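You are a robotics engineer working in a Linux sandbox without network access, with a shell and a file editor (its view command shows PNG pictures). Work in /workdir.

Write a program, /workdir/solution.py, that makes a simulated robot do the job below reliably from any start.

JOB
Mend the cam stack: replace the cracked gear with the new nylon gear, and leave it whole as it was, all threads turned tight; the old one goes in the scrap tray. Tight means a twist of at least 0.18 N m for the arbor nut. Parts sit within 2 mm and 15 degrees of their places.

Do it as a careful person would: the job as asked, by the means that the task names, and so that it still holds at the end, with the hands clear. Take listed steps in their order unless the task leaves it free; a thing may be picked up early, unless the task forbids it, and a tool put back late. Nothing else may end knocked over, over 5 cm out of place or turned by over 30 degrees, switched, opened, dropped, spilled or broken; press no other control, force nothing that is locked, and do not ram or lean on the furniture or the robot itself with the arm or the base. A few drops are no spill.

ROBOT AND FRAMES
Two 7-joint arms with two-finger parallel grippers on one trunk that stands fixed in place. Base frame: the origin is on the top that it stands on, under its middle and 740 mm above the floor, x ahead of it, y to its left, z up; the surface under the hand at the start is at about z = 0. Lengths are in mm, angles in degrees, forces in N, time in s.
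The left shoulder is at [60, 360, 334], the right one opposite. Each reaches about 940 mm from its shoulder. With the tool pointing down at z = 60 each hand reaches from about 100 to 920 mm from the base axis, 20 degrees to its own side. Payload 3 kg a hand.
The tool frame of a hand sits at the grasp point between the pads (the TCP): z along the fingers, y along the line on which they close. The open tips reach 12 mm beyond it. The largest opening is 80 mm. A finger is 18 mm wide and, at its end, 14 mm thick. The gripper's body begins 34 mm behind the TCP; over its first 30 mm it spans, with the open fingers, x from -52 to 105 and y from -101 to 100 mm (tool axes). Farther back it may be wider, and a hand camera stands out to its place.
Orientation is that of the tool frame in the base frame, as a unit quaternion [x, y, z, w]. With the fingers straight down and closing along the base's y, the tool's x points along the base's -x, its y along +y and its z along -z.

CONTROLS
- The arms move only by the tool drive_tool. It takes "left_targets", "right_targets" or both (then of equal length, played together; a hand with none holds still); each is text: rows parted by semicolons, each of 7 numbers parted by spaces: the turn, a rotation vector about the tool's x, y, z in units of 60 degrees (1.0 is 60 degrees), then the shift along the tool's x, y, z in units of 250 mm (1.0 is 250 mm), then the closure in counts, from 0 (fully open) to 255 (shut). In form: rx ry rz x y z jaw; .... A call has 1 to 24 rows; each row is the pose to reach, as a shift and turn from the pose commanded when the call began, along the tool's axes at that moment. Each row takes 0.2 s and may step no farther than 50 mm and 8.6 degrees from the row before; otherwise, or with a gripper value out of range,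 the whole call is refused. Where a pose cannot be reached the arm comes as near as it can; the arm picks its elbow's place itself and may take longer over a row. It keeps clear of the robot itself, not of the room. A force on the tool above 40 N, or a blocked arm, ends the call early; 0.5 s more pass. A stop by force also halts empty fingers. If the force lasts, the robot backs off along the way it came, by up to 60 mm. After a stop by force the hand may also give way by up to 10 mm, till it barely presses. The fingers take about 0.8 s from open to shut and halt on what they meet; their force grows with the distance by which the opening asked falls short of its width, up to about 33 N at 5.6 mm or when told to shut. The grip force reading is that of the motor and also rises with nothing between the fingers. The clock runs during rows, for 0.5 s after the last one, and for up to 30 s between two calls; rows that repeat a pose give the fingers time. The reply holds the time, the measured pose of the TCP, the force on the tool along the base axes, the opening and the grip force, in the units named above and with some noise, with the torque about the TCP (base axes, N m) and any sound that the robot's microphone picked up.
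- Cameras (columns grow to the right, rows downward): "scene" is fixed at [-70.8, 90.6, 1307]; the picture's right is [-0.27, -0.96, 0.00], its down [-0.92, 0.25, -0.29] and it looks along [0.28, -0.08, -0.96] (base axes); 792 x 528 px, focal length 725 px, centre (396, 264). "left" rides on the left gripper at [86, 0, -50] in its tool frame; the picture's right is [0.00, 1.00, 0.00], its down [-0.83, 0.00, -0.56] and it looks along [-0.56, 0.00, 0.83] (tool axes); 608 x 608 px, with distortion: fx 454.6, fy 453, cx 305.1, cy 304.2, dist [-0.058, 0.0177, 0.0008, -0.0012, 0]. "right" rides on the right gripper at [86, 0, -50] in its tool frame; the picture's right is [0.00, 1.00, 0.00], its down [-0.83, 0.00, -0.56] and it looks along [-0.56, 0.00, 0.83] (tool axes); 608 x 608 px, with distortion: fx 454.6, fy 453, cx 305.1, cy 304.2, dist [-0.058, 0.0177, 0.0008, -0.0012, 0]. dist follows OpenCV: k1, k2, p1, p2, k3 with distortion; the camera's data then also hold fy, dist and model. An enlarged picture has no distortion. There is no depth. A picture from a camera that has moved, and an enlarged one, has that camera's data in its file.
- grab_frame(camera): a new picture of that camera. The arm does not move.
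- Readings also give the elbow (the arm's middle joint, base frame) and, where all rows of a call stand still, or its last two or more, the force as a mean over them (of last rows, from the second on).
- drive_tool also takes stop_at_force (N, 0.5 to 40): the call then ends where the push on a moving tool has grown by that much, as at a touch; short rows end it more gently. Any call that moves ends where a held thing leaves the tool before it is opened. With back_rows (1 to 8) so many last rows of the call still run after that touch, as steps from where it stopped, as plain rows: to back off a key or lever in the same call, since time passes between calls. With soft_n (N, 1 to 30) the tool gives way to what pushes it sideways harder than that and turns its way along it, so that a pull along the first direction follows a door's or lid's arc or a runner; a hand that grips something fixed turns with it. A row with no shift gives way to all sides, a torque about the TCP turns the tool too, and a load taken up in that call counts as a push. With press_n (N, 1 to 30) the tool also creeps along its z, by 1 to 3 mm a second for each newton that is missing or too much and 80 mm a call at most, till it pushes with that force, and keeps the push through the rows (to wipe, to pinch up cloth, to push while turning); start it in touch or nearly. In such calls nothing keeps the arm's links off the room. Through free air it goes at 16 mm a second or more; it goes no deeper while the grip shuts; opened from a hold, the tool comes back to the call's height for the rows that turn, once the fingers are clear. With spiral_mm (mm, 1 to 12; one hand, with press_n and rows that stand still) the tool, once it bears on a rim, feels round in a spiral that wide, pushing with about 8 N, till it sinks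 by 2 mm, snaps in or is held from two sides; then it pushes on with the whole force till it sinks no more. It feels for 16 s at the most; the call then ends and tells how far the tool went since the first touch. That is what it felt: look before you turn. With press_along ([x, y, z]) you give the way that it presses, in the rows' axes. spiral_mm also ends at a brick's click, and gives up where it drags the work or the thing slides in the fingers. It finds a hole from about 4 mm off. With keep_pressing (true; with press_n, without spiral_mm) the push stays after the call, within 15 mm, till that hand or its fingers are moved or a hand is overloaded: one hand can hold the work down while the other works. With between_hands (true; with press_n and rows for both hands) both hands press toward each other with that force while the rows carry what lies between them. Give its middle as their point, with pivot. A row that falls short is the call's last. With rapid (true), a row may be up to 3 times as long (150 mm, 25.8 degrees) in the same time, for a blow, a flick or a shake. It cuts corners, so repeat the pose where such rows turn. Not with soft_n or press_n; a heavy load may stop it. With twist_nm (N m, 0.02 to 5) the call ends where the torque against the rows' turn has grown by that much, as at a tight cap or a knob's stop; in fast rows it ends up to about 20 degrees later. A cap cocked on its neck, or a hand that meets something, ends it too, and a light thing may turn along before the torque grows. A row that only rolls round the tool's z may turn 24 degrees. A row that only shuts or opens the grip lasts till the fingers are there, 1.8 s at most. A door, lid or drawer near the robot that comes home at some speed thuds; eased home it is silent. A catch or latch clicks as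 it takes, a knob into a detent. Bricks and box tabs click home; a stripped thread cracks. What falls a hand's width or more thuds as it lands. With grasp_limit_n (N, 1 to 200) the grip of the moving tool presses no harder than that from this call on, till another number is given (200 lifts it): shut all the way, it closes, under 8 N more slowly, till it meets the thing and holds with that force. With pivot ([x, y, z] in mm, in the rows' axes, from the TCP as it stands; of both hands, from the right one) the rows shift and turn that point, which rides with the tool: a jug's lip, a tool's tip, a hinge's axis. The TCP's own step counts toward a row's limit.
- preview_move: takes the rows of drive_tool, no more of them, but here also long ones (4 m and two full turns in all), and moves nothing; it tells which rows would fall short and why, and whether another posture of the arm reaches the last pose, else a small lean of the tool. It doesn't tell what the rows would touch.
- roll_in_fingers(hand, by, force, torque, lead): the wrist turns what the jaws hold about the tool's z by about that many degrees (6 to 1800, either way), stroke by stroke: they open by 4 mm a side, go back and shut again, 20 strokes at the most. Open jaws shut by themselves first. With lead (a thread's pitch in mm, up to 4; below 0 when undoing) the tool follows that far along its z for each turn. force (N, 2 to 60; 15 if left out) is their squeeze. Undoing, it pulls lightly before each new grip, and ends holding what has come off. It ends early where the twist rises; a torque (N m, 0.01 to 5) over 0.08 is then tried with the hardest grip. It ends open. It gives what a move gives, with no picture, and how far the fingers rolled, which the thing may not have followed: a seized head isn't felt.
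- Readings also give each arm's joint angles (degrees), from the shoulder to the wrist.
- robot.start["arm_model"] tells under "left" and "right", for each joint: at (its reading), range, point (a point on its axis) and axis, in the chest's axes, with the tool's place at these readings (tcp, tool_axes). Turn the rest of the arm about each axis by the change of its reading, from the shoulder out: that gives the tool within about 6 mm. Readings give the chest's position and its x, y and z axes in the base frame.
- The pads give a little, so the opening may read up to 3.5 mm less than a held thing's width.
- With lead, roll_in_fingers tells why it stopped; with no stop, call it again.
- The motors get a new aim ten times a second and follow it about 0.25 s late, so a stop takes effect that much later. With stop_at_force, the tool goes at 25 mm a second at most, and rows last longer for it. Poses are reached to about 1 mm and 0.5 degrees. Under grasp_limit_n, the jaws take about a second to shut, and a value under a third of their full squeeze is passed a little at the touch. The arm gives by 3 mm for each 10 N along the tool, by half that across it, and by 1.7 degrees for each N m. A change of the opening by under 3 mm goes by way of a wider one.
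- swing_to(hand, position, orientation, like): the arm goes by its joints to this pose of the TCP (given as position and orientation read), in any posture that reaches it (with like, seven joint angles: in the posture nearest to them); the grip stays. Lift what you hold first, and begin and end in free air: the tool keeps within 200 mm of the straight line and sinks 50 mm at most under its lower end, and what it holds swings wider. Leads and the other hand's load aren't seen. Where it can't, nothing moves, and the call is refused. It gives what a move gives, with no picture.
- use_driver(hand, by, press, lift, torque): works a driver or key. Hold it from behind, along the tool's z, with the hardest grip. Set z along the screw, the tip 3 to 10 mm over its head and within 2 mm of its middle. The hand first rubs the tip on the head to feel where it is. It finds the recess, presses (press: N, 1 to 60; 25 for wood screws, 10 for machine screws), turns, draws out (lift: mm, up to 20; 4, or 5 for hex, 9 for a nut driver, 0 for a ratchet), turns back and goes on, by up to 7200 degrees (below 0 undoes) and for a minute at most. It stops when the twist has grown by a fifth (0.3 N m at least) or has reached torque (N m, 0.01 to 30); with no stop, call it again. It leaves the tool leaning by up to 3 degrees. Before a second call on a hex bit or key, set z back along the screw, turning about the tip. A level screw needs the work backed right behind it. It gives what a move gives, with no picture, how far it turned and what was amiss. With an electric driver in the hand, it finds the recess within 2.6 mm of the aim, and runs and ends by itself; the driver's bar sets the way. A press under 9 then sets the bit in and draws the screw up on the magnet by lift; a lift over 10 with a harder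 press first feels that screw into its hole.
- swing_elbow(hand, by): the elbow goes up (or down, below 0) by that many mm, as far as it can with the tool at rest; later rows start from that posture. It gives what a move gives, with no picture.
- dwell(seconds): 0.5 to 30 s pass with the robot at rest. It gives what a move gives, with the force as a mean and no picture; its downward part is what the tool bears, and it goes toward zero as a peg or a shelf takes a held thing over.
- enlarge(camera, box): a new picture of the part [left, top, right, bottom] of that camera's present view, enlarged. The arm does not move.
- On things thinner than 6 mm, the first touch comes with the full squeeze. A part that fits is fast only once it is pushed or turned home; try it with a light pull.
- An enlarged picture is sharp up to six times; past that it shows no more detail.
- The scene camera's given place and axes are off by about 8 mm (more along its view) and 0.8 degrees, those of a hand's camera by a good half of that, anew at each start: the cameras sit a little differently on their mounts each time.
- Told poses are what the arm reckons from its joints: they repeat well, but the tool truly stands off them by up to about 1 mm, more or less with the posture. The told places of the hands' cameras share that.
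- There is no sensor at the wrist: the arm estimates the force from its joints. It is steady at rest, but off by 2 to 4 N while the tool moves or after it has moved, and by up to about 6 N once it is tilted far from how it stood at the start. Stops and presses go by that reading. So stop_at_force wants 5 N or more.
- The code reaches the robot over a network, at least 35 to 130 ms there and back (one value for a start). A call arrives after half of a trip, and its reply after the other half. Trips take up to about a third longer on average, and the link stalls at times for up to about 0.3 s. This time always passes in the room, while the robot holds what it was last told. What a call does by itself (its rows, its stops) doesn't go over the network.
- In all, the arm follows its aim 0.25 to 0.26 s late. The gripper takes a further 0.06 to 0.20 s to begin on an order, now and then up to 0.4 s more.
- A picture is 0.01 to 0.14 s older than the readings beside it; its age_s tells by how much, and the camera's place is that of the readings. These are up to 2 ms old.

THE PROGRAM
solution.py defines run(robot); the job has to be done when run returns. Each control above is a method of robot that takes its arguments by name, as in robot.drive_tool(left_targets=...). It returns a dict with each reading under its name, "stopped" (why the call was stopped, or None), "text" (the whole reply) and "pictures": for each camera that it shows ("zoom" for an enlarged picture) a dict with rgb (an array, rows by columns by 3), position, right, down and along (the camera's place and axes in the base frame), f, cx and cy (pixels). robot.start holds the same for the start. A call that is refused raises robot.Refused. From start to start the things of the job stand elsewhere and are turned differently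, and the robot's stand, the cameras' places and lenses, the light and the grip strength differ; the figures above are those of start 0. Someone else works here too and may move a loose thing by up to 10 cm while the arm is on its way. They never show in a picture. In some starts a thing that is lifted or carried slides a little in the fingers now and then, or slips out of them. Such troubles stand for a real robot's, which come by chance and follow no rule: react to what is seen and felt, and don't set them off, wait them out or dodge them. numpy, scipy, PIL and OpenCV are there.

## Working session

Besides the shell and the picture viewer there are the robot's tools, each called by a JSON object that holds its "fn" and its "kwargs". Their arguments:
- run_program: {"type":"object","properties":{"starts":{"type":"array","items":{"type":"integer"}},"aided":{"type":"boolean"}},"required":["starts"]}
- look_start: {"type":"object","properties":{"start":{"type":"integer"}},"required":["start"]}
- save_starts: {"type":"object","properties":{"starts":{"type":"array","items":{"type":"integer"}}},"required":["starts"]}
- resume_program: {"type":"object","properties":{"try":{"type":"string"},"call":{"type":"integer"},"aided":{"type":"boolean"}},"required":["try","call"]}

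Start 0 reads:
time_s: 0.0
left_position: [551.2, 198.8, 283.7]
left_orientation: [-0.002, 1.0, 0.001, -0.001]
left_force: [0.0, 0.0, 0.0]
left_wrist_torque: [0.0, 0.0, 0.0]
left_width: 79.9
left_gripper_force: 0.1
left_joint angles: [13.0, -2.0, 5.2, 128.5, 0.2, 53.6, 18.2]
left_elbow: [127.0, 337.0, 653.0]
right_position: [537.0, -246.6, 380.5]
right_orientation: [0.0, 1.0, 0.0, 0.001]
right_force: [0.0, 0.0, 0.0]
right_wrist_torque: [0.0, 0.0, 0.0]
right_width: 79.9
right_gripper_force: 0.0
right_joint angles: [7.8, -11.9, 5.3, 124.7, 1.1, 67.1, 12.5]
right_elbow: [73.9, -350.0, 660.1]
chest position: [0.0, 0.1, 334.0]
chest axes: [[1.0, 0.0, 0.0], [0.0, 1.0, 0.0], [0.0, 0.0, 1.0]]
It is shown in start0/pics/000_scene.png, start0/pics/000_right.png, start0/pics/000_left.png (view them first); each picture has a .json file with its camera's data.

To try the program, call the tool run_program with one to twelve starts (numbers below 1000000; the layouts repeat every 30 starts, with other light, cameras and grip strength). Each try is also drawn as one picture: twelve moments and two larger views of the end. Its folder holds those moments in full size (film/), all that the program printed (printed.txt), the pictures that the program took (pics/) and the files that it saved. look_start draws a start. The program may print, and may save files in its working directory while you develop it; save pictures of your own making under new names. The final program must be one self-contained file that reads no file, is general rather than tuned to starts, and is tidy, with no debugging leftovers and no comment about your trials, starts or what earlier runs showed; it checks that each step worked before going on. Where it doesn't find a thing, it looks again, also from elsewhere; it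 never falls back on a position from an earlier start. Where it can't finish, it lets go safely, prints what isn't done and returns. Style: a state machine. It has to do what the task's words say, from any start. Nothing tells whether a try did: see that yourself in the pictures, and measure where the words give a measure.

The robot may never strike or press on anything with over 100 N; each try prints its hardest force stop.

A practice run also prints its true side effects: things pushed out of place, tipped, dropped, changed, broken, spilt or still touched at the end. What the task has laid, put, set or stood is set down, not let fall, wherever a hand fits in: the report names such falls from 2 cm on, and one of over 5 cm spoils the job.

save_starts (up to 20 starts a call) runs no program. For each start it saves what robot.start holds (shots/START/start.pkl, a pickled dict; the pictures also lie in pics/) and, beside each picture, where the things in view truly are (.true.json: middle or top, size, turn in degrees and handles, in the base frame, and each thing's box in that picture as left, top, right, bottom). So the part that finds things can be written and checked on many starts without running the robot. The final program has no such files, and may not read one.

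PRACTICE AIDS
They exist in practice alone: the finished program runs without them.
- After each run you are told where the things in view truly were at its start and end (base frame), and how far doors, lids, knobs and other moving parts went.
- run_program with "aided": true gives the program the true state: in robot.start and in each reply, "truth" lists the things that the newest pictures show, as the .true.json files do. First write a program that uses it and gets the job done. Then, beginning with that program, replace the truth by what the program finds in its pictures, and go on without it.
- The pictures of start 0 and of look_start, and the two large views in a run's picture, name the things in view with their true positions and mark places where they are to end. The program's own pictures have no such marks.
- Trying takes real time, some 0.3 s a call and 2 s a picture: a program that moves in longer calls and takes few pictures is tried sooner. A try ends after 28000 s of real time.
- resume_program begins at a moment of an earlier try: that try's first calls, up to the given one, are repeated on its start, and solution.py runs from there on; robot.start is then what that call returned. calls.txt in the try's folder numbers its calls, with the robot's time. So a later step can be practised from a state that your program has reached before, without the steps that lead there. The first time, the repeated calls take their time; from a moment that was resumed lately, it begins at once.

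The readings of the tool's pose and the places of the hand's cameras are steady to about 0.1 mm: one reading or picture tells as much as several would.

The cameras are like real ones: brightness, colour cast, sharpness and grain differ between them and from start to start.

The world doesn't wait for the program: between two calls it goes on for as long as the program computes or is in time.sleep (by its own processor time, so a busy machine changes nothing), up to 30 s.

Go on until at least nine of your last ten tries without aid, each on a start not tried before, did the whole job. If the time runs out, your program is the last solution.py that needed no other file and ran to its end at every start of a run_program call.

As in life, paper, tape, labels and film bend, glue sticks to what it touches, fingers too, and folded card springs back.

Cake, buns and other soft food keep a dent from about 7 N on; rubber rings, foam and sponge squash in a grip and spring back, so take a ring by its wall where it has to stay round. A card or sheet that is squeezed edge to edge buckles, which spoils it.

```bash
cd /workdir; ls -laR . | head -50; cat start0/pics/*.json; nproc; python3 -V
```

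```text
.:
total 16
drwxr-xr-x  4 agent agent 4096 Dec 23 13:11 .
drwxr-xr-x 22 root  root  4096 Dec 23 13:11 ..
drwxr-xr-x  2 agent agent 4096 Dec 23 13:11 pics
drwxr-xr-x  3 agent agent 4096 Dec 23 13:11 start0

./pics:
total 8
drwxr-xr-x 2 agent agent 4096 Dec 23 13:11 .
drwxr-xr-x 4 agent agent 4096 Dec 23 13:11 ..

./start0:
total 12
drwxr-xr-x 3 agent agent 4096 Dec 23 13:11 .
drwxr-xr-x 4 agent agent 4096 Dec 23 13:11 ..
drwxr-xr-x 2 agent agent 4096 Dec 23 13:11 pics

./start0/pics:
total 1372
drwxr-xr-x 2 agent agent   4096 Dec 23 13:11 .
drwxr-xr-x 3 agent agent   4096 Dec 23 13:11 ..
-rw-r--r-- 1 agent agent    270 Jan  1  1970 000_left.json
-rw-r--r-- 1 agent agent 495982 Jan  1  1970 000_left.png
-rw-r--r-- 1 agent agent    271 Jan  1  1970 000_right.json
-rw-r--r-- 1 agent agent 325087 Jan  1  1970 000_right.png
-rw-r--r-- 1 agent agent    195 Jan  1  1970 000_scene.json
-rw-r--r-- 1 agent agent 554807 Jan  1  1970 000_scene.png
{"position": [464.9, 198.1, 333.8], "right": [-0.0022, 1.0, 0.0023], "down": [0.8276, 0.0006, 0.5614], "along": [0.5614, 0.0031, -0.8276], "f": 454.6, "cx": 305.1, "cy": 304.2, "fy": 453.0, "dist": [-0.058, 0.0177, 0.0008, -0.0012, 0], "model": "radial", "age_s": 0.051}{"position": [450.2, -245.8, 430.7], "right": [0.0005, 1.0, 0.0005], "down": [0.8258, -0.0007, 0.5641], "along": [0.5641, 0.0001, -0.8258], "f": 454.6, "cx": 305.1, "cy": 304.2, "fy": 453.0, "dist": [-0.058, 0.0177, 0.0008, -0.0012, 0], "model": "radial", "age_s": 0.045}{"position": [-70.8, 90.6, 1307.0], "right": [-0.2655, -0.9641, 0.0], "down": [-0.922, 0.2539, -0.2923], "along": [0.2818, -0.0776, -0.9563], "f": 725.3, "cx": 396.0, "cy": 264.0, "age_s": 0.069}2
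Python 3.13.15
```

View /workdir/start0/pics/000_scene.png

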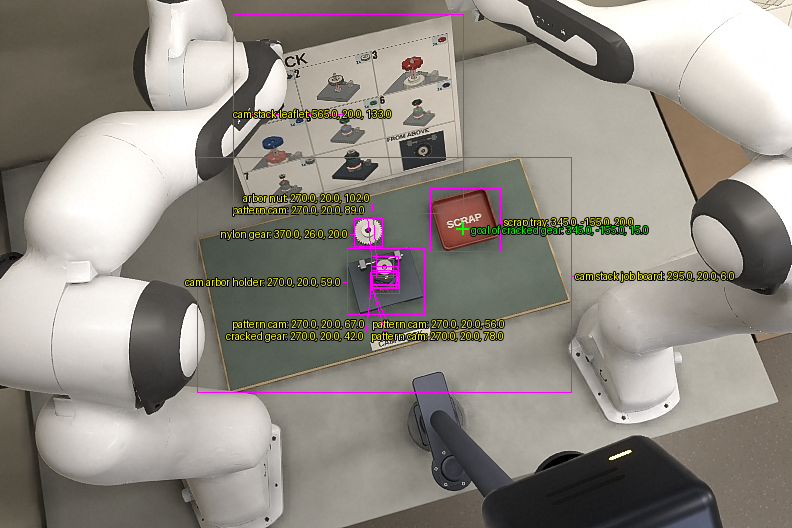

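View /workdir/start0/pics/000_right.png

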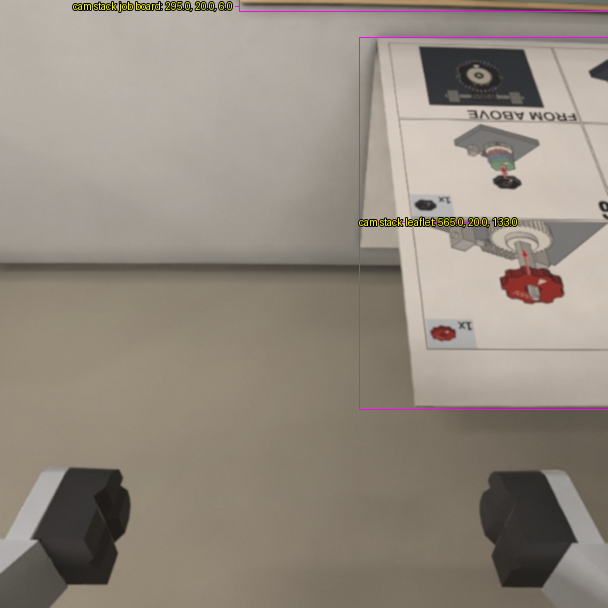

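View /workdir/start0/pics/000_left.png

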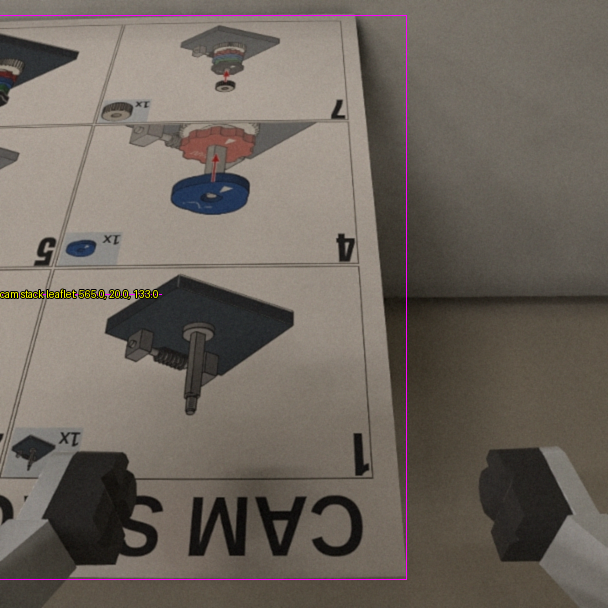

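{"fn": "save_starts", "kwargs": {"starts": [0,1,2,3,4,5,6,7,8,9,10,11,12,13,14]}}

```text
shots/0: start.pkl, pics/000_scene.true.json, pics/000_right.true.json, pics/000_left.true.json
shots/1: start.pkl, pics/000_scene.true.json, pics/000_right.true.json, pics/000_left.true.json
shots/2: start.pkl, pics/000_scene.true.json, pics/000_right.true.json, pics/000_left.true.json
shots/3: start.pkl, pics/000_scene.true.json, pics/000_right.true.json, pics/000_left.true.json
shots/4: start.pkl, pics/000_scene.true.json, pics/000_right.true.json, pics/000_left.true.json
shots/5: start.pkl, pics/000_scene.true.json, pics/000_right.true.json, pics/000_left.true.json
shots/6: start.pkl, pics/000_scene.true.json, pics/000_right.true.json, pics/000_left.true.json
shots/7: start.pkl, pics/000_scene.true.json, pics/000_right.true.json, pics/000_left.true.json
shots/8: start.pkl, pics/000_scene.true.json, pics/000_right.true.json, pics/000_left.true.json
shots/9: start.pkl, pics/000_scene.true.json, pics/000_right.true.json, pics/000_left.true.json
shots/10: start.pkl, pics/000_scene.true.json, pics/000_right.true.json, pics/000_left.true.json
shots/11: start.pkl, pics/000_scene.true.json, pics/000_right.true.json, pics/000_left.true.json
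shots/12: start.pkl, pics/000_scene.true.json, pics/000_right.true.json, pics/000_left.true.json
shots/13: start.pkl, pics/000_scene.true.json, pics/000_right.true.json, pics/000_left.true.json
shots/14: start.pkl, pics/000_scene.true.json, pics/000_right.true.json, pics/000_left.true.json
```

```bash
cd /workdir; cat shots/0/pics/000_scene.true.json; echo; ls shots/0/pics; python3 -c "
import pickle
d=pickle.load(open('shots/0/start.pkl','rb'))
for k,v in d.items():
    if k=='pictures':
        for c,p in v.items(): print(c,{a:(b.shape if a=='rgb' else b) for a,b in p.items()})
    else: print(k,':',v)
"
```

```text
{"time_s": 0.0, "things": [{"name": "nylon gear", "centre": [370.0, 26.0, 20.0], "size": [52.0, 52.0, 18.0], "yaw": 106.0, "tilt": 0, "foot_top_z": [11.0, 29.0], "box": [354, 218, 382, 246]}, {"name": "pattern cam", "centre": [270.0, 20.0, 56.0], "size": [47.0, 47.0, 11.0], "yaw": -90.0, "tilt": 0, "foot_top_z": [51.0, 62.0], "box": [372, 275, 398, 288]}, {"name": "pattern cam", "centre": [270.0, 20.0, 67.0], "size": [47.0, 47.0, 11.0], "yaw": -90.0, "tilt": 0, "foot_top_z": [62.0, 73.0], "box": [371, 270, 396, 287]}, {"name": "pattern cam", "centre": [270.0, 20.0, 78.0], "size": [47.0, 47.0, 11.0], "yaw": -90.0, "tilt": 0, "foot_top_z": [73.0, 84.0], "box": [371, 266, 398, 285]}, {"name": "pattern cam", "centre": [270.0, 20.0, 89.0], "size": [47.0, 47.0, 11.0], "yaw": -90.0, "tilt": 0, "foot_top_z": [84.0, 95.0], "box": [371, 256, 398, 284]}, {"name": "arbor nut", "centre": [270.0, 20.0, 102.0], "size": [28.0, 28.0, 15.0], "yaw": -90.0, "tilt": 0, "foot_top_z": [95.0, 110.0], "box": [376, 259, 393, 277]}, {"name": "cracked gear", "centre": [270.0, 20.0, 42.0], "size": [52.0, 52.0, 18.0], "yaw": -90.0, "tilt": 0, "foot_top_z": [33.0, 51.0], "box": [370, 272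, 399, 293]}, {"name": "cams scrap", "top": [345.0, -155.0, 15.0], "size": [104.0, 94.0], "yaw": -90.0}, {"name": "cam stack leaflet", "centre": [565.0, 20.0, 133.0], "size": [420.0, 193.0, 265.0], "yaw": -90.0, "tilt": 0, "foot_top_z": [0.0, 265.0], "box": [233, 14, 463, 213]}, {"name": "cam stack job board", "centre": [295.0, 20.0, 6.0], "size": [640.0, 300.0, 11.0], "yaw": -90.0, "tilt": 0, "foot_top_z": [0.0, 11.0], "box": [197, 157, 571, 392]}, {"name": "scrap tray", "centre": [345.0, -155.0, 20.0], "size": [110.0, 100.0, 18.0], "yaw": -90.0, "tilt": 0, "foot_top_z": [11.0, 29.0], "box": [430, 188, 500, 251]}, {"name": "cam arbor holder", "centre": [270.0, 20.0, 59.0], "size": [120.0, 96.0, 96.0], "yaw": -90.0, "tilt": 0, "foot_top_z": [11.0, 107.0], "box": [347, 248, 424, 314]}]}
000_left.json
000_left.png
000_left.true.json
000_right.json
000_right.png
000_right.true.json
000_scene.json
000_scene.png
000_scene.true.json
stopped : None
text : time_s: 0.0
left_position: [551.2, 198.8, 283.7]
left_orientation: [-0.002, 1.0, 0.001, -0.001]
left_force: [0.0, 0.0, 0.0]
left_wrist_torque: [0.0, 0.0, 0.0]
left_width: 79.9
left_gripper_force: 0.1
left_joint angles: [13.0, -2.0, 5.2, 128.5, 0.2, 53.6, 18.2]
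left_elbow: [127.0, 337.0, 653.0]
right_position: [537.0, -246.6, 380.5]
right_orientation: [0.0, 1.0, 0.0, 0.001]
right_force: [0.0, 0.0, 0.0]
right_wrist_torque: [0.0, 0.0, 0.0]
right_width: 79.9
right_gripper_force: 0.0
right_joint angles: [7.8, -11.9, 5.3, 124.7, 1.1, 67.1, 12.5]
right_elbow: [73.9, -350.0, 660.1]
chest position: [0.0, 0.1, 334.0]
chest axes: [[1.0, 0.0, 0.0], [0.0, 1.0, 0.0], [0.0, 0.0, 1.0]]
time_s : 0.0
left_position : [551.2, 198.8, 283.7]
left_orientation : [-0.002, 1.0, 0.001, -0.001]
left_force : [0.0, 0.0, 0.0]
left_wrist_torque : [0.0, 0.0, 0.0]
left_width : 79.9
left_gripper_force : 0.1
left_joint angles : [13.0, -2.0, 5.2, 128.5, 0.2, 53.6, 18.2]
left_elbow : [127.0, 337.0, 653.0]
right_position : [537.0, -246.6, 380.5]
right_orientation : [0.0, 1.0, 0.0, 0.001]
right_force : [0.0, 0.0, 0.0]
right_wrist_torque : [0.0, 0.0, 0.0]
right_width : 79.9
right_gripper_force : 0.0
right_joint angles : [7.8, -11.9, 5.3, 124.7, 1.1, 67.1, 12.5]
right_elbow : [73.9, -350.0, 660.1]
chest position : [0.0, 0.1, 334.0]
chest axes : [[1.0, 0.0, 0.0], [0.0, 1.0, 0.0], [0.0, 0.0, 1.0]]
scene {'position': array([ -70.8,   90.6, 1307. ]), 'right': array([-0.2655, -0.9641,  0.    ]), 'down': array([-0.922 ,  0.2539, -0.2923]), 'along': array([ 0.2818, -0.0776, -0.9563]), 'f': 725.3, 'cx': 396.0, 'cy': 264.0, 'age_s': 0.069, 'rgb': (528, 792, 3)}
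right {'position': array([ 450.2, -245.8,  430.7]), 'right': array([5.e-04, 1.e+00, 5.e-04]), 'down': array([ 8.258e-01, -7.000e-04,  5.641e-01]), 'along': array([ 5.641e-01,  1.000e-04, -8.258e-01]), 'f': 454.6, 'cx': 305.1, 'cy': 304.2, 'fy': 453.0, 'dist': array([-0.058 ,  0.0177,  0.0008, -0.0012,  0.    ]), 'model': 'radial', 'age_s': 0.045, 'rgb': (608, 608, 3)}
left {'position': array([464.9, 198.1, 333.8]), 'right': array([-0.0022,  1.    ,  0.0023]), 'down': array([8.276e-01, 6.000e-04, 5.614e-01]), 'along': array([ 0.5614,  0.0031, -0.8276]), 'f': 454.6, 'cx': 305.1, 'cy': 304.2, 'fy': 453.0, 'dist': array([-0.058 ,  0.0177,  0.0008, -0.0012,  0.    ]), 'model': 'radial', 'age_s': 0.051, 'rgb': (608, 608, 3)}
arm_model : {'left': {'at': [13.0, -2.02, 5.15, 128.5, 0.18, 53.59, 18.23], 'range': [[-164.0, 164.0], [-99.0, 99.0], [-164.0, 164.0], [6.0, 174.0], [-164.0, 164.0], [-33.0, 179.0], [-209.0, 119.0]], 'point': [[60.0, 360.0, 0.0], [60.0, 360.0, 0.0], [49.1, 362.5, 315.8], [127.5, 336.8, 318.7], [467.6, 225.8, 156.7], [467.6, 225.8, 156.7], [551.2, 198.7, 49.6]], 'axis': [[0.0, 0.0, -1.0], [0.225, 0.9744, 0.0], [0.0344, -0.0079, -0.9994], [0.3115, 0.9502, 0.0032], [-0.7646, 0.2487, 0.5946], [0.3098, 0.9508, 0.0007], [0.001, -0.0011, 1.0]], 'slides': [False, False, False, False, False, False, False], 'tcp': [551.1, 198.8, -50.4], 'tool_axes': [[-1.0, -0.0032, 0.0009], [-0.0032, 1.0, 0.0011], [-0.001, 0.0011, -1.0]]}, 'right': {'at': [7.76, -11.9, 5.27, 124.68, 1.12, 67.08, 12.47], 'range': [[-164.0, 164.0], [-99.0, 99.0], [-164.0, 164.0], [6.0, 174.0], [-164.0, 164.0], [-33.0, 179.0], [-209.0, 119.0]], 'point': [[60.0, -360.0, 0.0], [60.0, -360.0, 0.0], [-4.6, -368.8, 309.2], [74.1, -350.4, 326.2], [450.5, -265.5, 253.3], [450.5, -265.5, 253.3], [536.7, -246.5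, 146.4]], 'axis': [[0.0, 0.0, 1.0], [-0.1351, 0.9908, 0.0], [-0.2043, -0.0278, 0.9785], [-0.2236, 0.9745, -0.0189], [0.9, 0.1989, -0.3879], [-0.2163, 0.9763, -0.001], [0.0019, -0.0006, -1.0]], 'slides': [False, False, False, False, False, False, False], 'tcp': [536.8, -246.6, 46.4], 'tool_axes': [[-1.0, -0.0004, -0.0019], [-0.0004, 1.0, -0.0006], [0.0019, -0.0006, -1.0]]}}
```

```bash
cd /workdir; python3 -c "
from PIL import Image
W=Image.new('RGB',(792*3,528*3))
for i in range(9):
    W.paste(Image.open(f'shots/{i}/pics/000_scene.png'),(792*(i%3),528*(i//3)))
W.save('/tmp/m.png')
"
```

```text
(no output)
```

View /tmp/m.png

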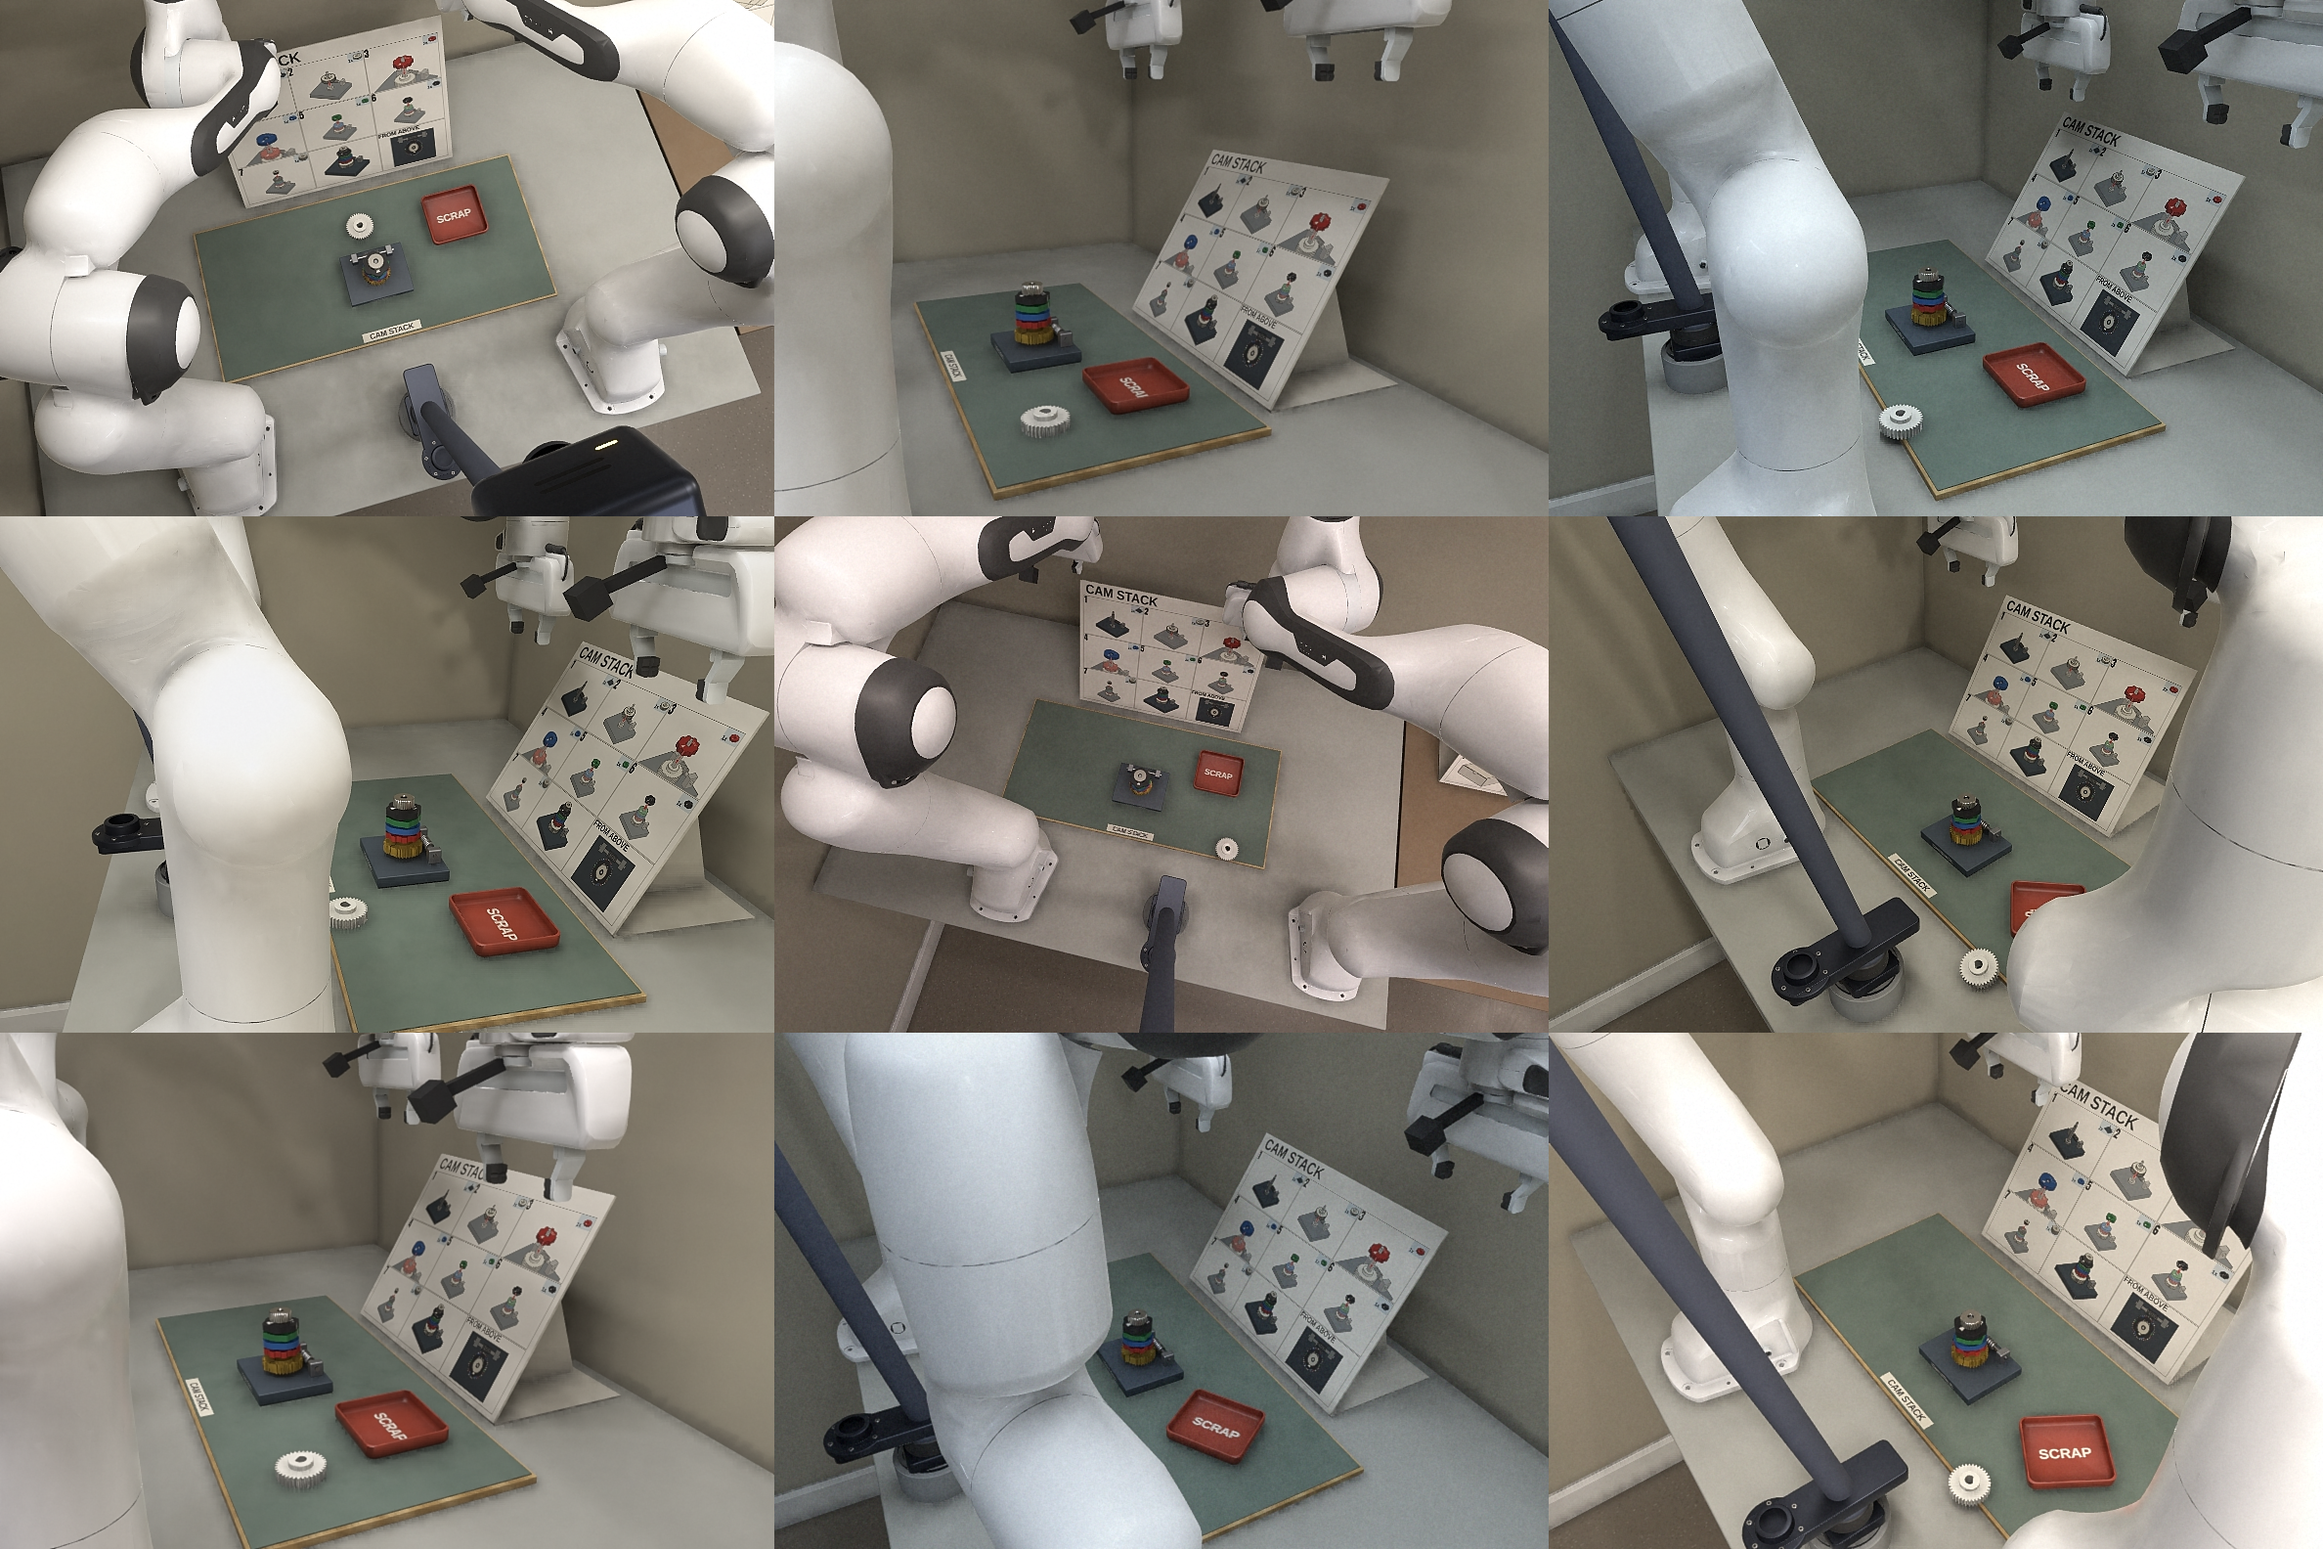

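```bash
cd /workdir; python3 -c "
import json,pickle
for i in range(15):
    T={}
    for c in ('scene','left','right'):
        for t in json.load(open(f'shots/{i}/pics/000_{c}.true.json'))['things']:
            T[t['name']+(str(t['centre'][2]) if 'cam'==t['name'][-3:] else '')]=t
    d=pickle.load(open(f'shots/{i}/start.pkl','rb'))
    print(i,d['left_position'],d['right_position'],d['chest position'],d['pictures']['scene']['position'],d['pictures']['scene']['f'], d['arm_model']['right']['point'][0],d['pictures']['right']['f'])
    for n,t in T.items(): print('    ',n,t.get('centre',t.get('top')),t['size'],t['yaw'],t.get('tilt'))
" | awk '!/pattern cam(67|78)/'
```

```text
0 [551.2, 198.8, 283.7] [537.0, -246.6, 380.5] [0.0, 0.1, 334.0] [ -70.8   90.6 1307. ] 725.3 [60.0, -360.0, 0.0] 454.6
     nylon gear [370.0, 26.0, 20.0] [52.0, 52.0, 18.0] 106.0 0
     pattern cam56.0 [270.0, 20.0, 56.0] [47.0, 47.0, 11.0] -90.0 0
     pattern cam89.0 [270.0, 20.0, 89.0] [47.0, 47.0, 11.0] -90.0 0
     arbor nut [270.0, 20.0, 102.0] [28.0, 28.0, 15.0] -90.0 0
     cracked gear [270.0, 20.0, 42.0] [52.0, 52.0, 18.0] -90.0 0
     cams scrap [345.0, -155.0, 15.0] [104.0, 94.0] -90.0 None
     cam stack leaflet [565.0, 20.0, 133.0] [420.0, 193.0, 265.0] -90.0 0
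     cam stack job board [295.0, 20.0, 6.0] [640.0, 300.0, 11.0] -90.0 0
     scrap tray [345.0, -155.0, 20.0] [110.0, 100.0, 18.0] -90.0 0
     cam arbor holder [270.0, 20.0, 59.0] [120.0, 96.0, 96.0] -90.0 0
1 [527.4, 172.6, 390.9] [563.1, -263.7, 385.8] [-0.0, 0.1, 333.8] [  92.3 -833.1  379.2] 725.3 [60.0, -360.0, 0.0] 454.6
     nylon gear [273.0, -148.0, 20.0] [52.0, 52.0, 18.0] -54.0 0
     pattern cam56.0 [320.0, 70.0, 56.0] [47.0, 47.0, 11.0] -90.0 0
     pattern cam89.0 [320.0, 70.0, 89.0] [47.0, 47.0, 11.0] -90.0 0
     arbor nut [320.0, 70.0, 102.0] [28.0, 28.0, 15.0] -90.0 0
     cracked gear [320.0, 70.0, 42.0] [52.0, 52.0, 18.0] -90.0 0
     cams scrap [395.0, -105.0, 15.0] [104.0, 94.0] -90.0 None
     cam stack leaflet [619.0, 5.0, 133.0] [420.0, 193.0, 265.0] -90.0 0
     cam arbor holder [320.0, 70.0, 59.0] [120.0, 96.0, 96.0] -90.0 0
     scrap tray [395.0, -105.0, 20.0] [110.0, 100.0, 18.0] -90.0 0
     cam stack job board [345.0, 70.0, 6.0] [640.0, 300.0, 11.0] -90.0 0
2 [594.2, 82.5, 329.5] [487.5, -405.5, 387.4] [0.1, 0.2, 334.0] [ -23.2 -874.1  528.3] 725.3 [60.0, -360.0, 0.0] 454.6
     nylon gear [202.0, -228.0, 20.0] [52.0, 52.0, 18.0] 45.0 0
     pattern cam56.0 [320.0, -30.0, 56.0] [47.0, 47.0, 11.0] -90.0 0
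     pattern cam89.0 [320.0, -30.0, 89.0] [47.0, 47.0, 11.0] -90.0 0
     arbor nut [320.0, -30.0, 102.0] [28.0, 28.0, 15.0] -90.0 0
     cracked gear [320.0, -30.0, 42.0] [52.0, 52.0, 18.0] -90.0 0
     cams scrap [395.0, -205.0, 15.0] [104.0, 94.0] -90.0 None
     cam stack leaflet [615.0, -30.0, 133.0] [420.0, 193.0, 265.0] -90.0 0
     cam stack job board [345.0, -30.0, 6.0] [640.0, 300.0, 11.0] -90.0 0
     cam arbor holder [320.0, -30.0, 59.0] [120.0, 96.0, 96.0] -90.0 0
     scrap tray [395.0, -205.0, 20.0] [110.0, 100.0, 18.0] -90.0 0
3 [504.1, 185.6, 294.0] [433.0, -283.1, 335.8] [0.1, 0.2, 334.0] [  56.1 -811.5  472. ] 725.3 [60.0, -360.0, 0.0] 454.6
     nylon gear [171.0, -96.0, 20.0] [52.0, 52.0, 18.0] 120.0 0
     pattern cam56.0 [270.0, 20.0, 56.0] [47.0, 47.0, 11.0] -90.0 0
     pattern cam89.0 [270.0, 20.0, 89.0] [47.0, 47.0, 11.0] -90.0 0
     arbor nut [270.0, 20.0, 102.0] [28.0, 28.0, 15.0] -90.0 0
     cracked gear [270.0, 20.0, 42.0] [52.0, 52.0, 18.0] -90.0 0
     cams scrap [345.0, -155.0, 15.0] [104.0, 94.0] -90.0 None
     cam stack leaflet [565.0, 20.0, 133.0] [420.0, 193.0, 265.0] -90.0 0
     scrap tray [345.0, -155.0, 20.0] [110.0, 100.0, 18.0] -90.0 0
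     cam stack job board [295.0, 20.0, 6.0] [640.0, 300.0, 11.0] -90.0 0
     cam arbor holder [270.0, 20.0, 59.0] [120.0, 96.0, 96.0] -90.0 0
4 [577.9, 359.2, 349.5] [516.9, -79.5, 332.7] [0.1, -0.1, 334.0] [ -11.2   18.5 1031.1] 452.1 [60.0, -360.0, 0.0] 454.6
     nylon gear [170.0, -106.0, 20.0] [52.0, 52.0, 18.0] -145.0 0
     pattern cam89.0 [270.0, 120.0, 89.0] [47.0, 47.0, 11.0] -90.0 0
     arbor nut [270.0, 120.0, 102.0] [28.0, 28.0, 15.0] -90.0 0
     cracked gear [270.0, 120.0, 42.0] [52.0, 52.0, 18.0] -90.0 0
     cams scrap [345.0, -55.0, 15.0] [104.0, 94.0] -90.0 None
     cam stack leaflet [565.0, 120.0, 133.0] [420.0, 193.0, 265.0] -90.0 0
     scrap tray [345.0, -55.0, 20.0] [110.0, 100.0, 18.0] -90.0 0
     cam stack job board [295.0, 120.0, 6.0] [640.0, 300.0, 11.0] -90.0 0
     cam arbor holder [270.0, 120.0, 59.0] [120.0, 96.0, 96.0] -90.0 0
5 [498.0, 385.6, 344.0] [534.7, -71.2, 379.4] [0.1, -0.1, 334.0] [-211.2 -435.6  701.1] 628.2 [60.0, -360.0, 0.0] 454.6
     nylon gear [129.0, -76.0, 16.0] [52.0, 52.0, 18.0] -124.0 16
     pattern cam56.0 [270.0, 120.0, 56.0] [47.0, 47.0, 11.0] -90.0 0
     pattern cam89.0 [270.0, 120.0, 89.0] [47.0, 47.0, 11.0] -90.0 0
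     arbor nut [270.0, 120.0, 102.0] [28.0, 28.0, 15.0] -90.0 0
     cracked gear [270.0, 120.0, 42.0] [52.0, 52.0, 18.0] -90.0 0
     cam stack leaflet [564.0, 199.0, 133.0] [420.0, 193.0, 265.0] -89.0 0
6 [540.4, 142.5, 341.0] [458.3, -297.8, 316.9] [0.1, 0.1, 334.0] [ 102.2 -815.2  408.8] 725.3 [60.0, -360.0, 0.0] 454.6
     nylon gear [274.0, -202.0, 20.0] [52.0, 52.0, 18.0] -139.0 0
     pattern cam56.0 [320.0, 20.0, 56.0] [47.0, 47.0, 11.0] -90.0 0
     pattern cam89.0 [320.0, 20.0, 89.0] [47.0, 47.0, 11.0] -90.0 0
     arbor nut [320.0, 20.0, 102.0] [28.0, 28.0, 15.0] -90.0 0
     cracked gear [320.0, 20.0, 42.0] [52.0, 52.0, 18.0] -90.0 0
     cams scrap [395.0, -155.0, 15.0] [104.0, 94.0] -90.0 None
     cam stack leaflet [614.0, 29.0, 133.0] [420.0, 193.0, 265.0] -90.0 0
     scrap tray [395.0, -155.0, 20.0] [110.0, 100.0, 18.0] -90.0 0
     cam arbor holder [320.0, 20.0, 59.0] [120.0, 96.0, 96.0] -90.0 0
     cam stack job board [345.0, 20.0, 6.0] [640.0, 300.0, 11.0] -90.0 0
7 [493.0, 241.3, 334.7] [581.7, -235.8, 387.2] [-0.0, -0.1, 334.1] [ -13.6 -675.2  685.4] 691.3 [60.0, -360.0, 0.0] 454.6
     pattern cam56.0 [320.0, 70.0, 56.0] [47.0, 47.0, 11.0] -90.0 0
     pattern cam89.0 [320.0, 70.0, 89.0] [47.0, 47.0, 11.0] -90.0 0
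     arbor nut [320.0, 70.0, 102.0] [28.0, 28.0, 15.0] -90.0 0
     cracked gear [320.0, 70.0, 42.0] [52.0, 52.0, 18.0] -90.0 0
     cams scrap [356.0, -105.0, 15.0] [104.0, 94.0] -56.0 None
     cam stack leaflet [617.0, 63.0, 133.0] [420.0, 193.0, 265.0] -90.0 0
     cam arbor holder [320.0, 70.0, 59.0] [120.0, 96.0, 96.0] -90.0 0
     cam stack job board [345.0, 70.0, 6.0] [640.0, 300.0, 11.0] -90.0 0
8 [468.2, 281.8, 323.4] [586.9, -103.4, 364.7] [0.0, -0.1, 334.1] [-146.7 -400.8  799.8] 722.7 [60.0, -360.0, 0.0] 454.6
     nylon gear [149.0, -39.0, 20.0] [52.0, 52.0, 18.0] 48.0 0
     pattern cam56.0 [270.0, 120.0, 56.0] [47.0, 47.0, 11.0] -90.0 0
     pattern cam89.0 [270.0, 120.0, 89.0] [47.0, 47.0, 11.0] -90.0 0
     arbor nut [270.0, 120.0, 102.0] [28.0, 28.0, 15.0] -90.0 0
     cracked gear [270.0, 120.0, 42.0] [52.0, 52.0, 18.0] -90.0 0
     cams scrap [277.0, -74.0, 15.0] [104.0, 94.0] -33.0 None
     cam stack leaflet [570.0, 140.0, 133.0] [420.0, 193.0, 265.0] -89.0 0
     cam arbor holder [270.0, 120.0, 59.0] [120.0, 96.0, 96.0] -90.0 0
     cam stack job board [295.0, 120.0, 6.0] [640.0, 300.0, 11.0] -90.0 0
9 [525.9, 38.2, 301.1] [496.4, -440.5, 390.0] [0.0, 0.1, 334.1] [-291.9  369.2  693.5] 725.3 [60.0, -360.0, 0.0] 454.6
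     nylon gear [146.0, -244.0, 20.0] [52.0, 52.0, 18.0] 84.0 0
     pattern cam56.0 [270.0, -30.0, 56.0] [47.0, 47.0, 11.0] -90.0 0
     pattern cam89.0 [270.0, -30.0, 89.0] [47.0, 47.0, 11.0] -90.0 0
     arbor nut [270.0, -30.0, 102.0] [28.0, 28.0, 15.0] -90.0 0
     cracked gear [270.0, -30.0, 42.0] [52.0, 52.0, 18.0] -90.0 0
     cams scrap [299.0, -208.0, 15.0] [104.0, 94.0] -125.0 None
     cam stack leaflet [565.0, -30.0, 133.0] [420.0, 193.0, 265.0] -90.0 0
     cam stack job board [295.0, -30.0, 6.0] [640.0, 300.0, 11.0] -90.0 0
     cam arbor holder [270.0, -30.0, 59.0] [120.0, 96.0, 96.0] -90.0 0
     scrap tray [299.0, -208.0, 20.0] [110.0, 100.0, 18.0] -125.0 0
10 [552.1, 389.1, 312.7] [516.0, -168.4, 315.4] [-0.0, -0.1, 333.9] [  89.4 -649.9  472.8] 725.3 [60.0, -360.0, 0.0] 454.6
     nylon gear [291.0, -69.0, 20.0] [52.0, 52.0, 18.0] -132.0 0
     pattern cam56.0 [320.0, 120.0, 56.0] [47.0, 47.0, 11.0] -90.0 0
     pattern cam89.0 [320.0, 120.0, 89.0] [47.0, 47.0, 11.0] -90.0 0
     arbor nut [320.0, 120.0, 102.0] [28.0, 28.0, 15.0] -90.0 0
     cracked gear [320.0, 120.0, 42.0] [52.0, 52.0, 18.0] -90.0 0
     cams scrap [395.0, -55.0, 15.0] [104.0, 94.0] -90.0 None
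     scrap tray [395.0, -55.0, 20.0] [110.0, 100.0, 18.0] -90.0 0
     cam stack leaflet [611.0, 141.0, 133.0] [420.0, 193.0, 265.0] -90.0 0
11 [523.7, 281.8, 381.6] [592.9, -294.2, 292.1] [0.0, -0.0, 334.2] [  39.5 -653.3  720.1] 725.3 [60.0, -360.0, 0.0] 454.6
     nylon gear [237.0, -121.0, 20.0] [52.0, 52.0, 18.0] 45.0 0
     pattern cam56.0 [320.0, 70.0, 56.0] [47.0, 47.0, 11.0] -90.0 0
     pattern cam89.0 [320.0, 70.0, 89.0] [47.0, 47.0, 11.0] -90.0 0
     arbor nut [320.0, 70.0, 102.0] [28.0, 28.0, 15.0] -90.0 0
     cracked gear [320.0, 70.0, 42.0] [52.0, 52.0, 18.0] -90.0 0
     cams scrap [352.0, -109.0, 15.0] [104.0, 94.0] -71.0 None
     cam stack leaflet [615.0, 74.0, 133.0] [420.0, 193.0, 265.0] -88.0 0
     scrap tray [352.0, -109.0, 20.0] [110.0, 100.0, 18.0] -71.0 0
12 [545.4, 221.9, 348.3] [595.6, -276.0, 357.7] [-0.1, 0.1, 334.1] [-110.7   73.  1385.9] 725.3 [60.0, -360.0, 0.0] 454.6
     nylon gear [151.0, -103.0, 20.0] [52.0, 52.0, 18.0] 91.0 0
     pattern cam56.0 [270.0, 70.0, 56.0] [47.0, 47.0, 11.0] -90.0 0
     pattern cam89.0 [270.0, 70.0, 89.0] [47.0, 47.0, 11.0] -90.0 0
     arbor nut [270.0, 70.0, 102.0] [28.0, 28.0, 15.0] -90.0 0
     cracked gear [270.0, 70.0, 42.0] [52.0, 52.0, 18.0] -90.0 0
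     cams scrap [345.0, -105.0, 15.0] [104.0, 94.0] -90.0 None
     cam stack leaflet [565.0, 78.0, 133.0] [420.0, 193.0, 265.0] -91.0 0
     cam stack job board [295.0, 70.0, 6.0] [640.0, 300.0, 11.0] -90.0 0
13 [521.0, 271.7, 369.2] [518.2, -151.9, 366.5] [0.0, -0.0, 333.9] [  1.1  62.5 994.4] 666.4 [60.0, -360.0, 0.0] 454.6
     nylon gear [220.0, -69.0, 20.0] [52.0, 52.0, 18.0] -34.0 0
     pattern cam56.0 [320.0, 70.0, 56.0] [47.0, 47.0, 11.0] -90.0 0
     pattern cam89.0 [320.0, 70.0, 89.0] [47.0, 47.0, 11.0] -90.0 0
     arbor nut [320.0, 70.0, 102.0] [28.0, 28.0, 15.0] -90.0 0
     cracked gear [320.0, 70.0, 42.0] [52.0, 52.0, 18.0] -90.0 0
     cams scrap [342.0, -121.0, 15.0] [104.0, 94.0] -161.0 None
     cam stack leaflet [612.0, 69.0, 133.0] [420.0, 193.0, 265.0] -90.0 0
     scrap tray [342.0, -121.0, 20.0] [110.0, 100.0, 18.0] -161.0 0
     cam arbor holder [320.0, 70.0, 59.0] [120.0, 96.0, 96.0] -90.0 0
14 [576.3, 256.9, 358.4] [570.2, -211.3, 361.9] [-0.1, -0.1, 333.9] [-45.3 -58.4 995.4] 465.3 [60.0, -360.0, 0.0] 454.6
     nylon gear [190.0, -44.0, 19.0] [52.0, 52.0, 18.0] 117.0 24
     pattern cam56.0 [320.0, 70.0, 56.0] [47.0, 47.0, 11.0] -90.0 0
     pattern cam89.0 [320.0, 70.0, 89.0] [47.0, 47.0, 11.0] -90.0 0
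     arbor nut [320.0, 70.0, 102.0] [28.0, 28.0, 15.0] -90.0 0
     cracked gear [320.0, 70.0, 42.0] [52.0, 52.0, 18.0] -90.0 0
     cams scrap [395.0, -105.0, 15.0] [104.0, 94.0] -90.0 None
     cam stack leaflet [615.0, 70.0, 133.0] [420.0, 193.0, 265.0] -90.0 0
     scrap tray [395.0, -105.0, 20.0] [110.0, 100.0, 18.0] -90.0 0
```

```bash
mkdir -p /workdir/dev; cd /workdir; cat > dev/base.py <<'EOF'
import math, pickle
import numpy as np
import cv2
from scipy.spatial.transform import Rotation as Rot

def down(yaw):
    return Rot.from_euler('z', yaw, degrees=True) * Rot.from_quat([0, 1, 0, 0])

class Arm:
    def __init__(s, robot, side):
        s.r, s.side, s.last, s.jaw = robot, side, robot.start, 0
    @property
    def p(s): return np.array(s.last[s.side + '_position'], float)
    @property
    def R(s): return Rot.from_quat(s.last[s.side + '_orientation'])
    def rows(s, rows, **kw):
        t = '; '.join(' '.join('%.5f' % v for v in r[:6]) + ' %d' % r[6] for r in rows)
        s.last = s.r.drive_tool(**{s.side + '_targets': t}, **kw)
        return s.last
    def go(s, p, R=None, jaw=None, step=35, hold=1, **kw):
        if jaw is not None: s.jaw = jaw
        R = R if R is not None else s.R
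        while True:
            d = s.R.inv().apply(np.array(p, float) - s.p)
            w = (s.R.inv() * R).as_rotvec(degrees=True)
            n = max(1, math.ceil(np.linalg.norm(d) / step), math.ceil(np.linalg.norm(w) / 8))
            rows = [[*(w * k / n / 60), *(d * k / n / 250), s.jaw] for k in range(1, n + 1)]
            rows += [rows[-1]] * hold
            out = s.rows(rows[:24], **kw)
            if n <= 24 or out['stopped']: return out
EOF
cat dev/base.py > solution.py; cat >> solution.py <<'EOF'
def run(robot):
    L = Arm(robot, 'left')
    print(robot.start.get('truth'))
    o = L.go([400, 20, 330], down(0))
    print(o['text']); print(o.keys(), o['pictures'].keys())
    o = robot.grab_frame(camera='left'); print(o['text'], o.keys())
    for b in ([0,0,304,304],[304,0,608,304],[0,250,304,554],[304,250,608,554]):
        o = robot.enlarge(camera='left', box=b)
    print(o['text'], {k:(v if k!='rgb' else v.shape) for k,v in o['pictures']['zoom'].items()})
    o = L.go([270, 20, 160], down(0)); print(o['text'])
    robot.grab_frame(camera='left')
    robot.enlarge(camera='left', box=[154,154,454,454])
    o = L.go([270, 20, 160], down(-90)); print(o['text'])
    robot.grab_frame(camera='left')
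    robot.enlarge(camera='left', box=[154,154,454,454])
    o = L.go([370, 26, 160], down(-90)); print(o['text'])
    o = L.go([370, 26, 90], down(-90)); print(o['text'])
    robot.grab_frame(camera='left')
    o = robot.enlarge(camera='left', box=[154,154,454,454])
    print(o.get('truth'))
    robot.grab_frame(camera='scene')
EOF
```

```text
(no output)
```

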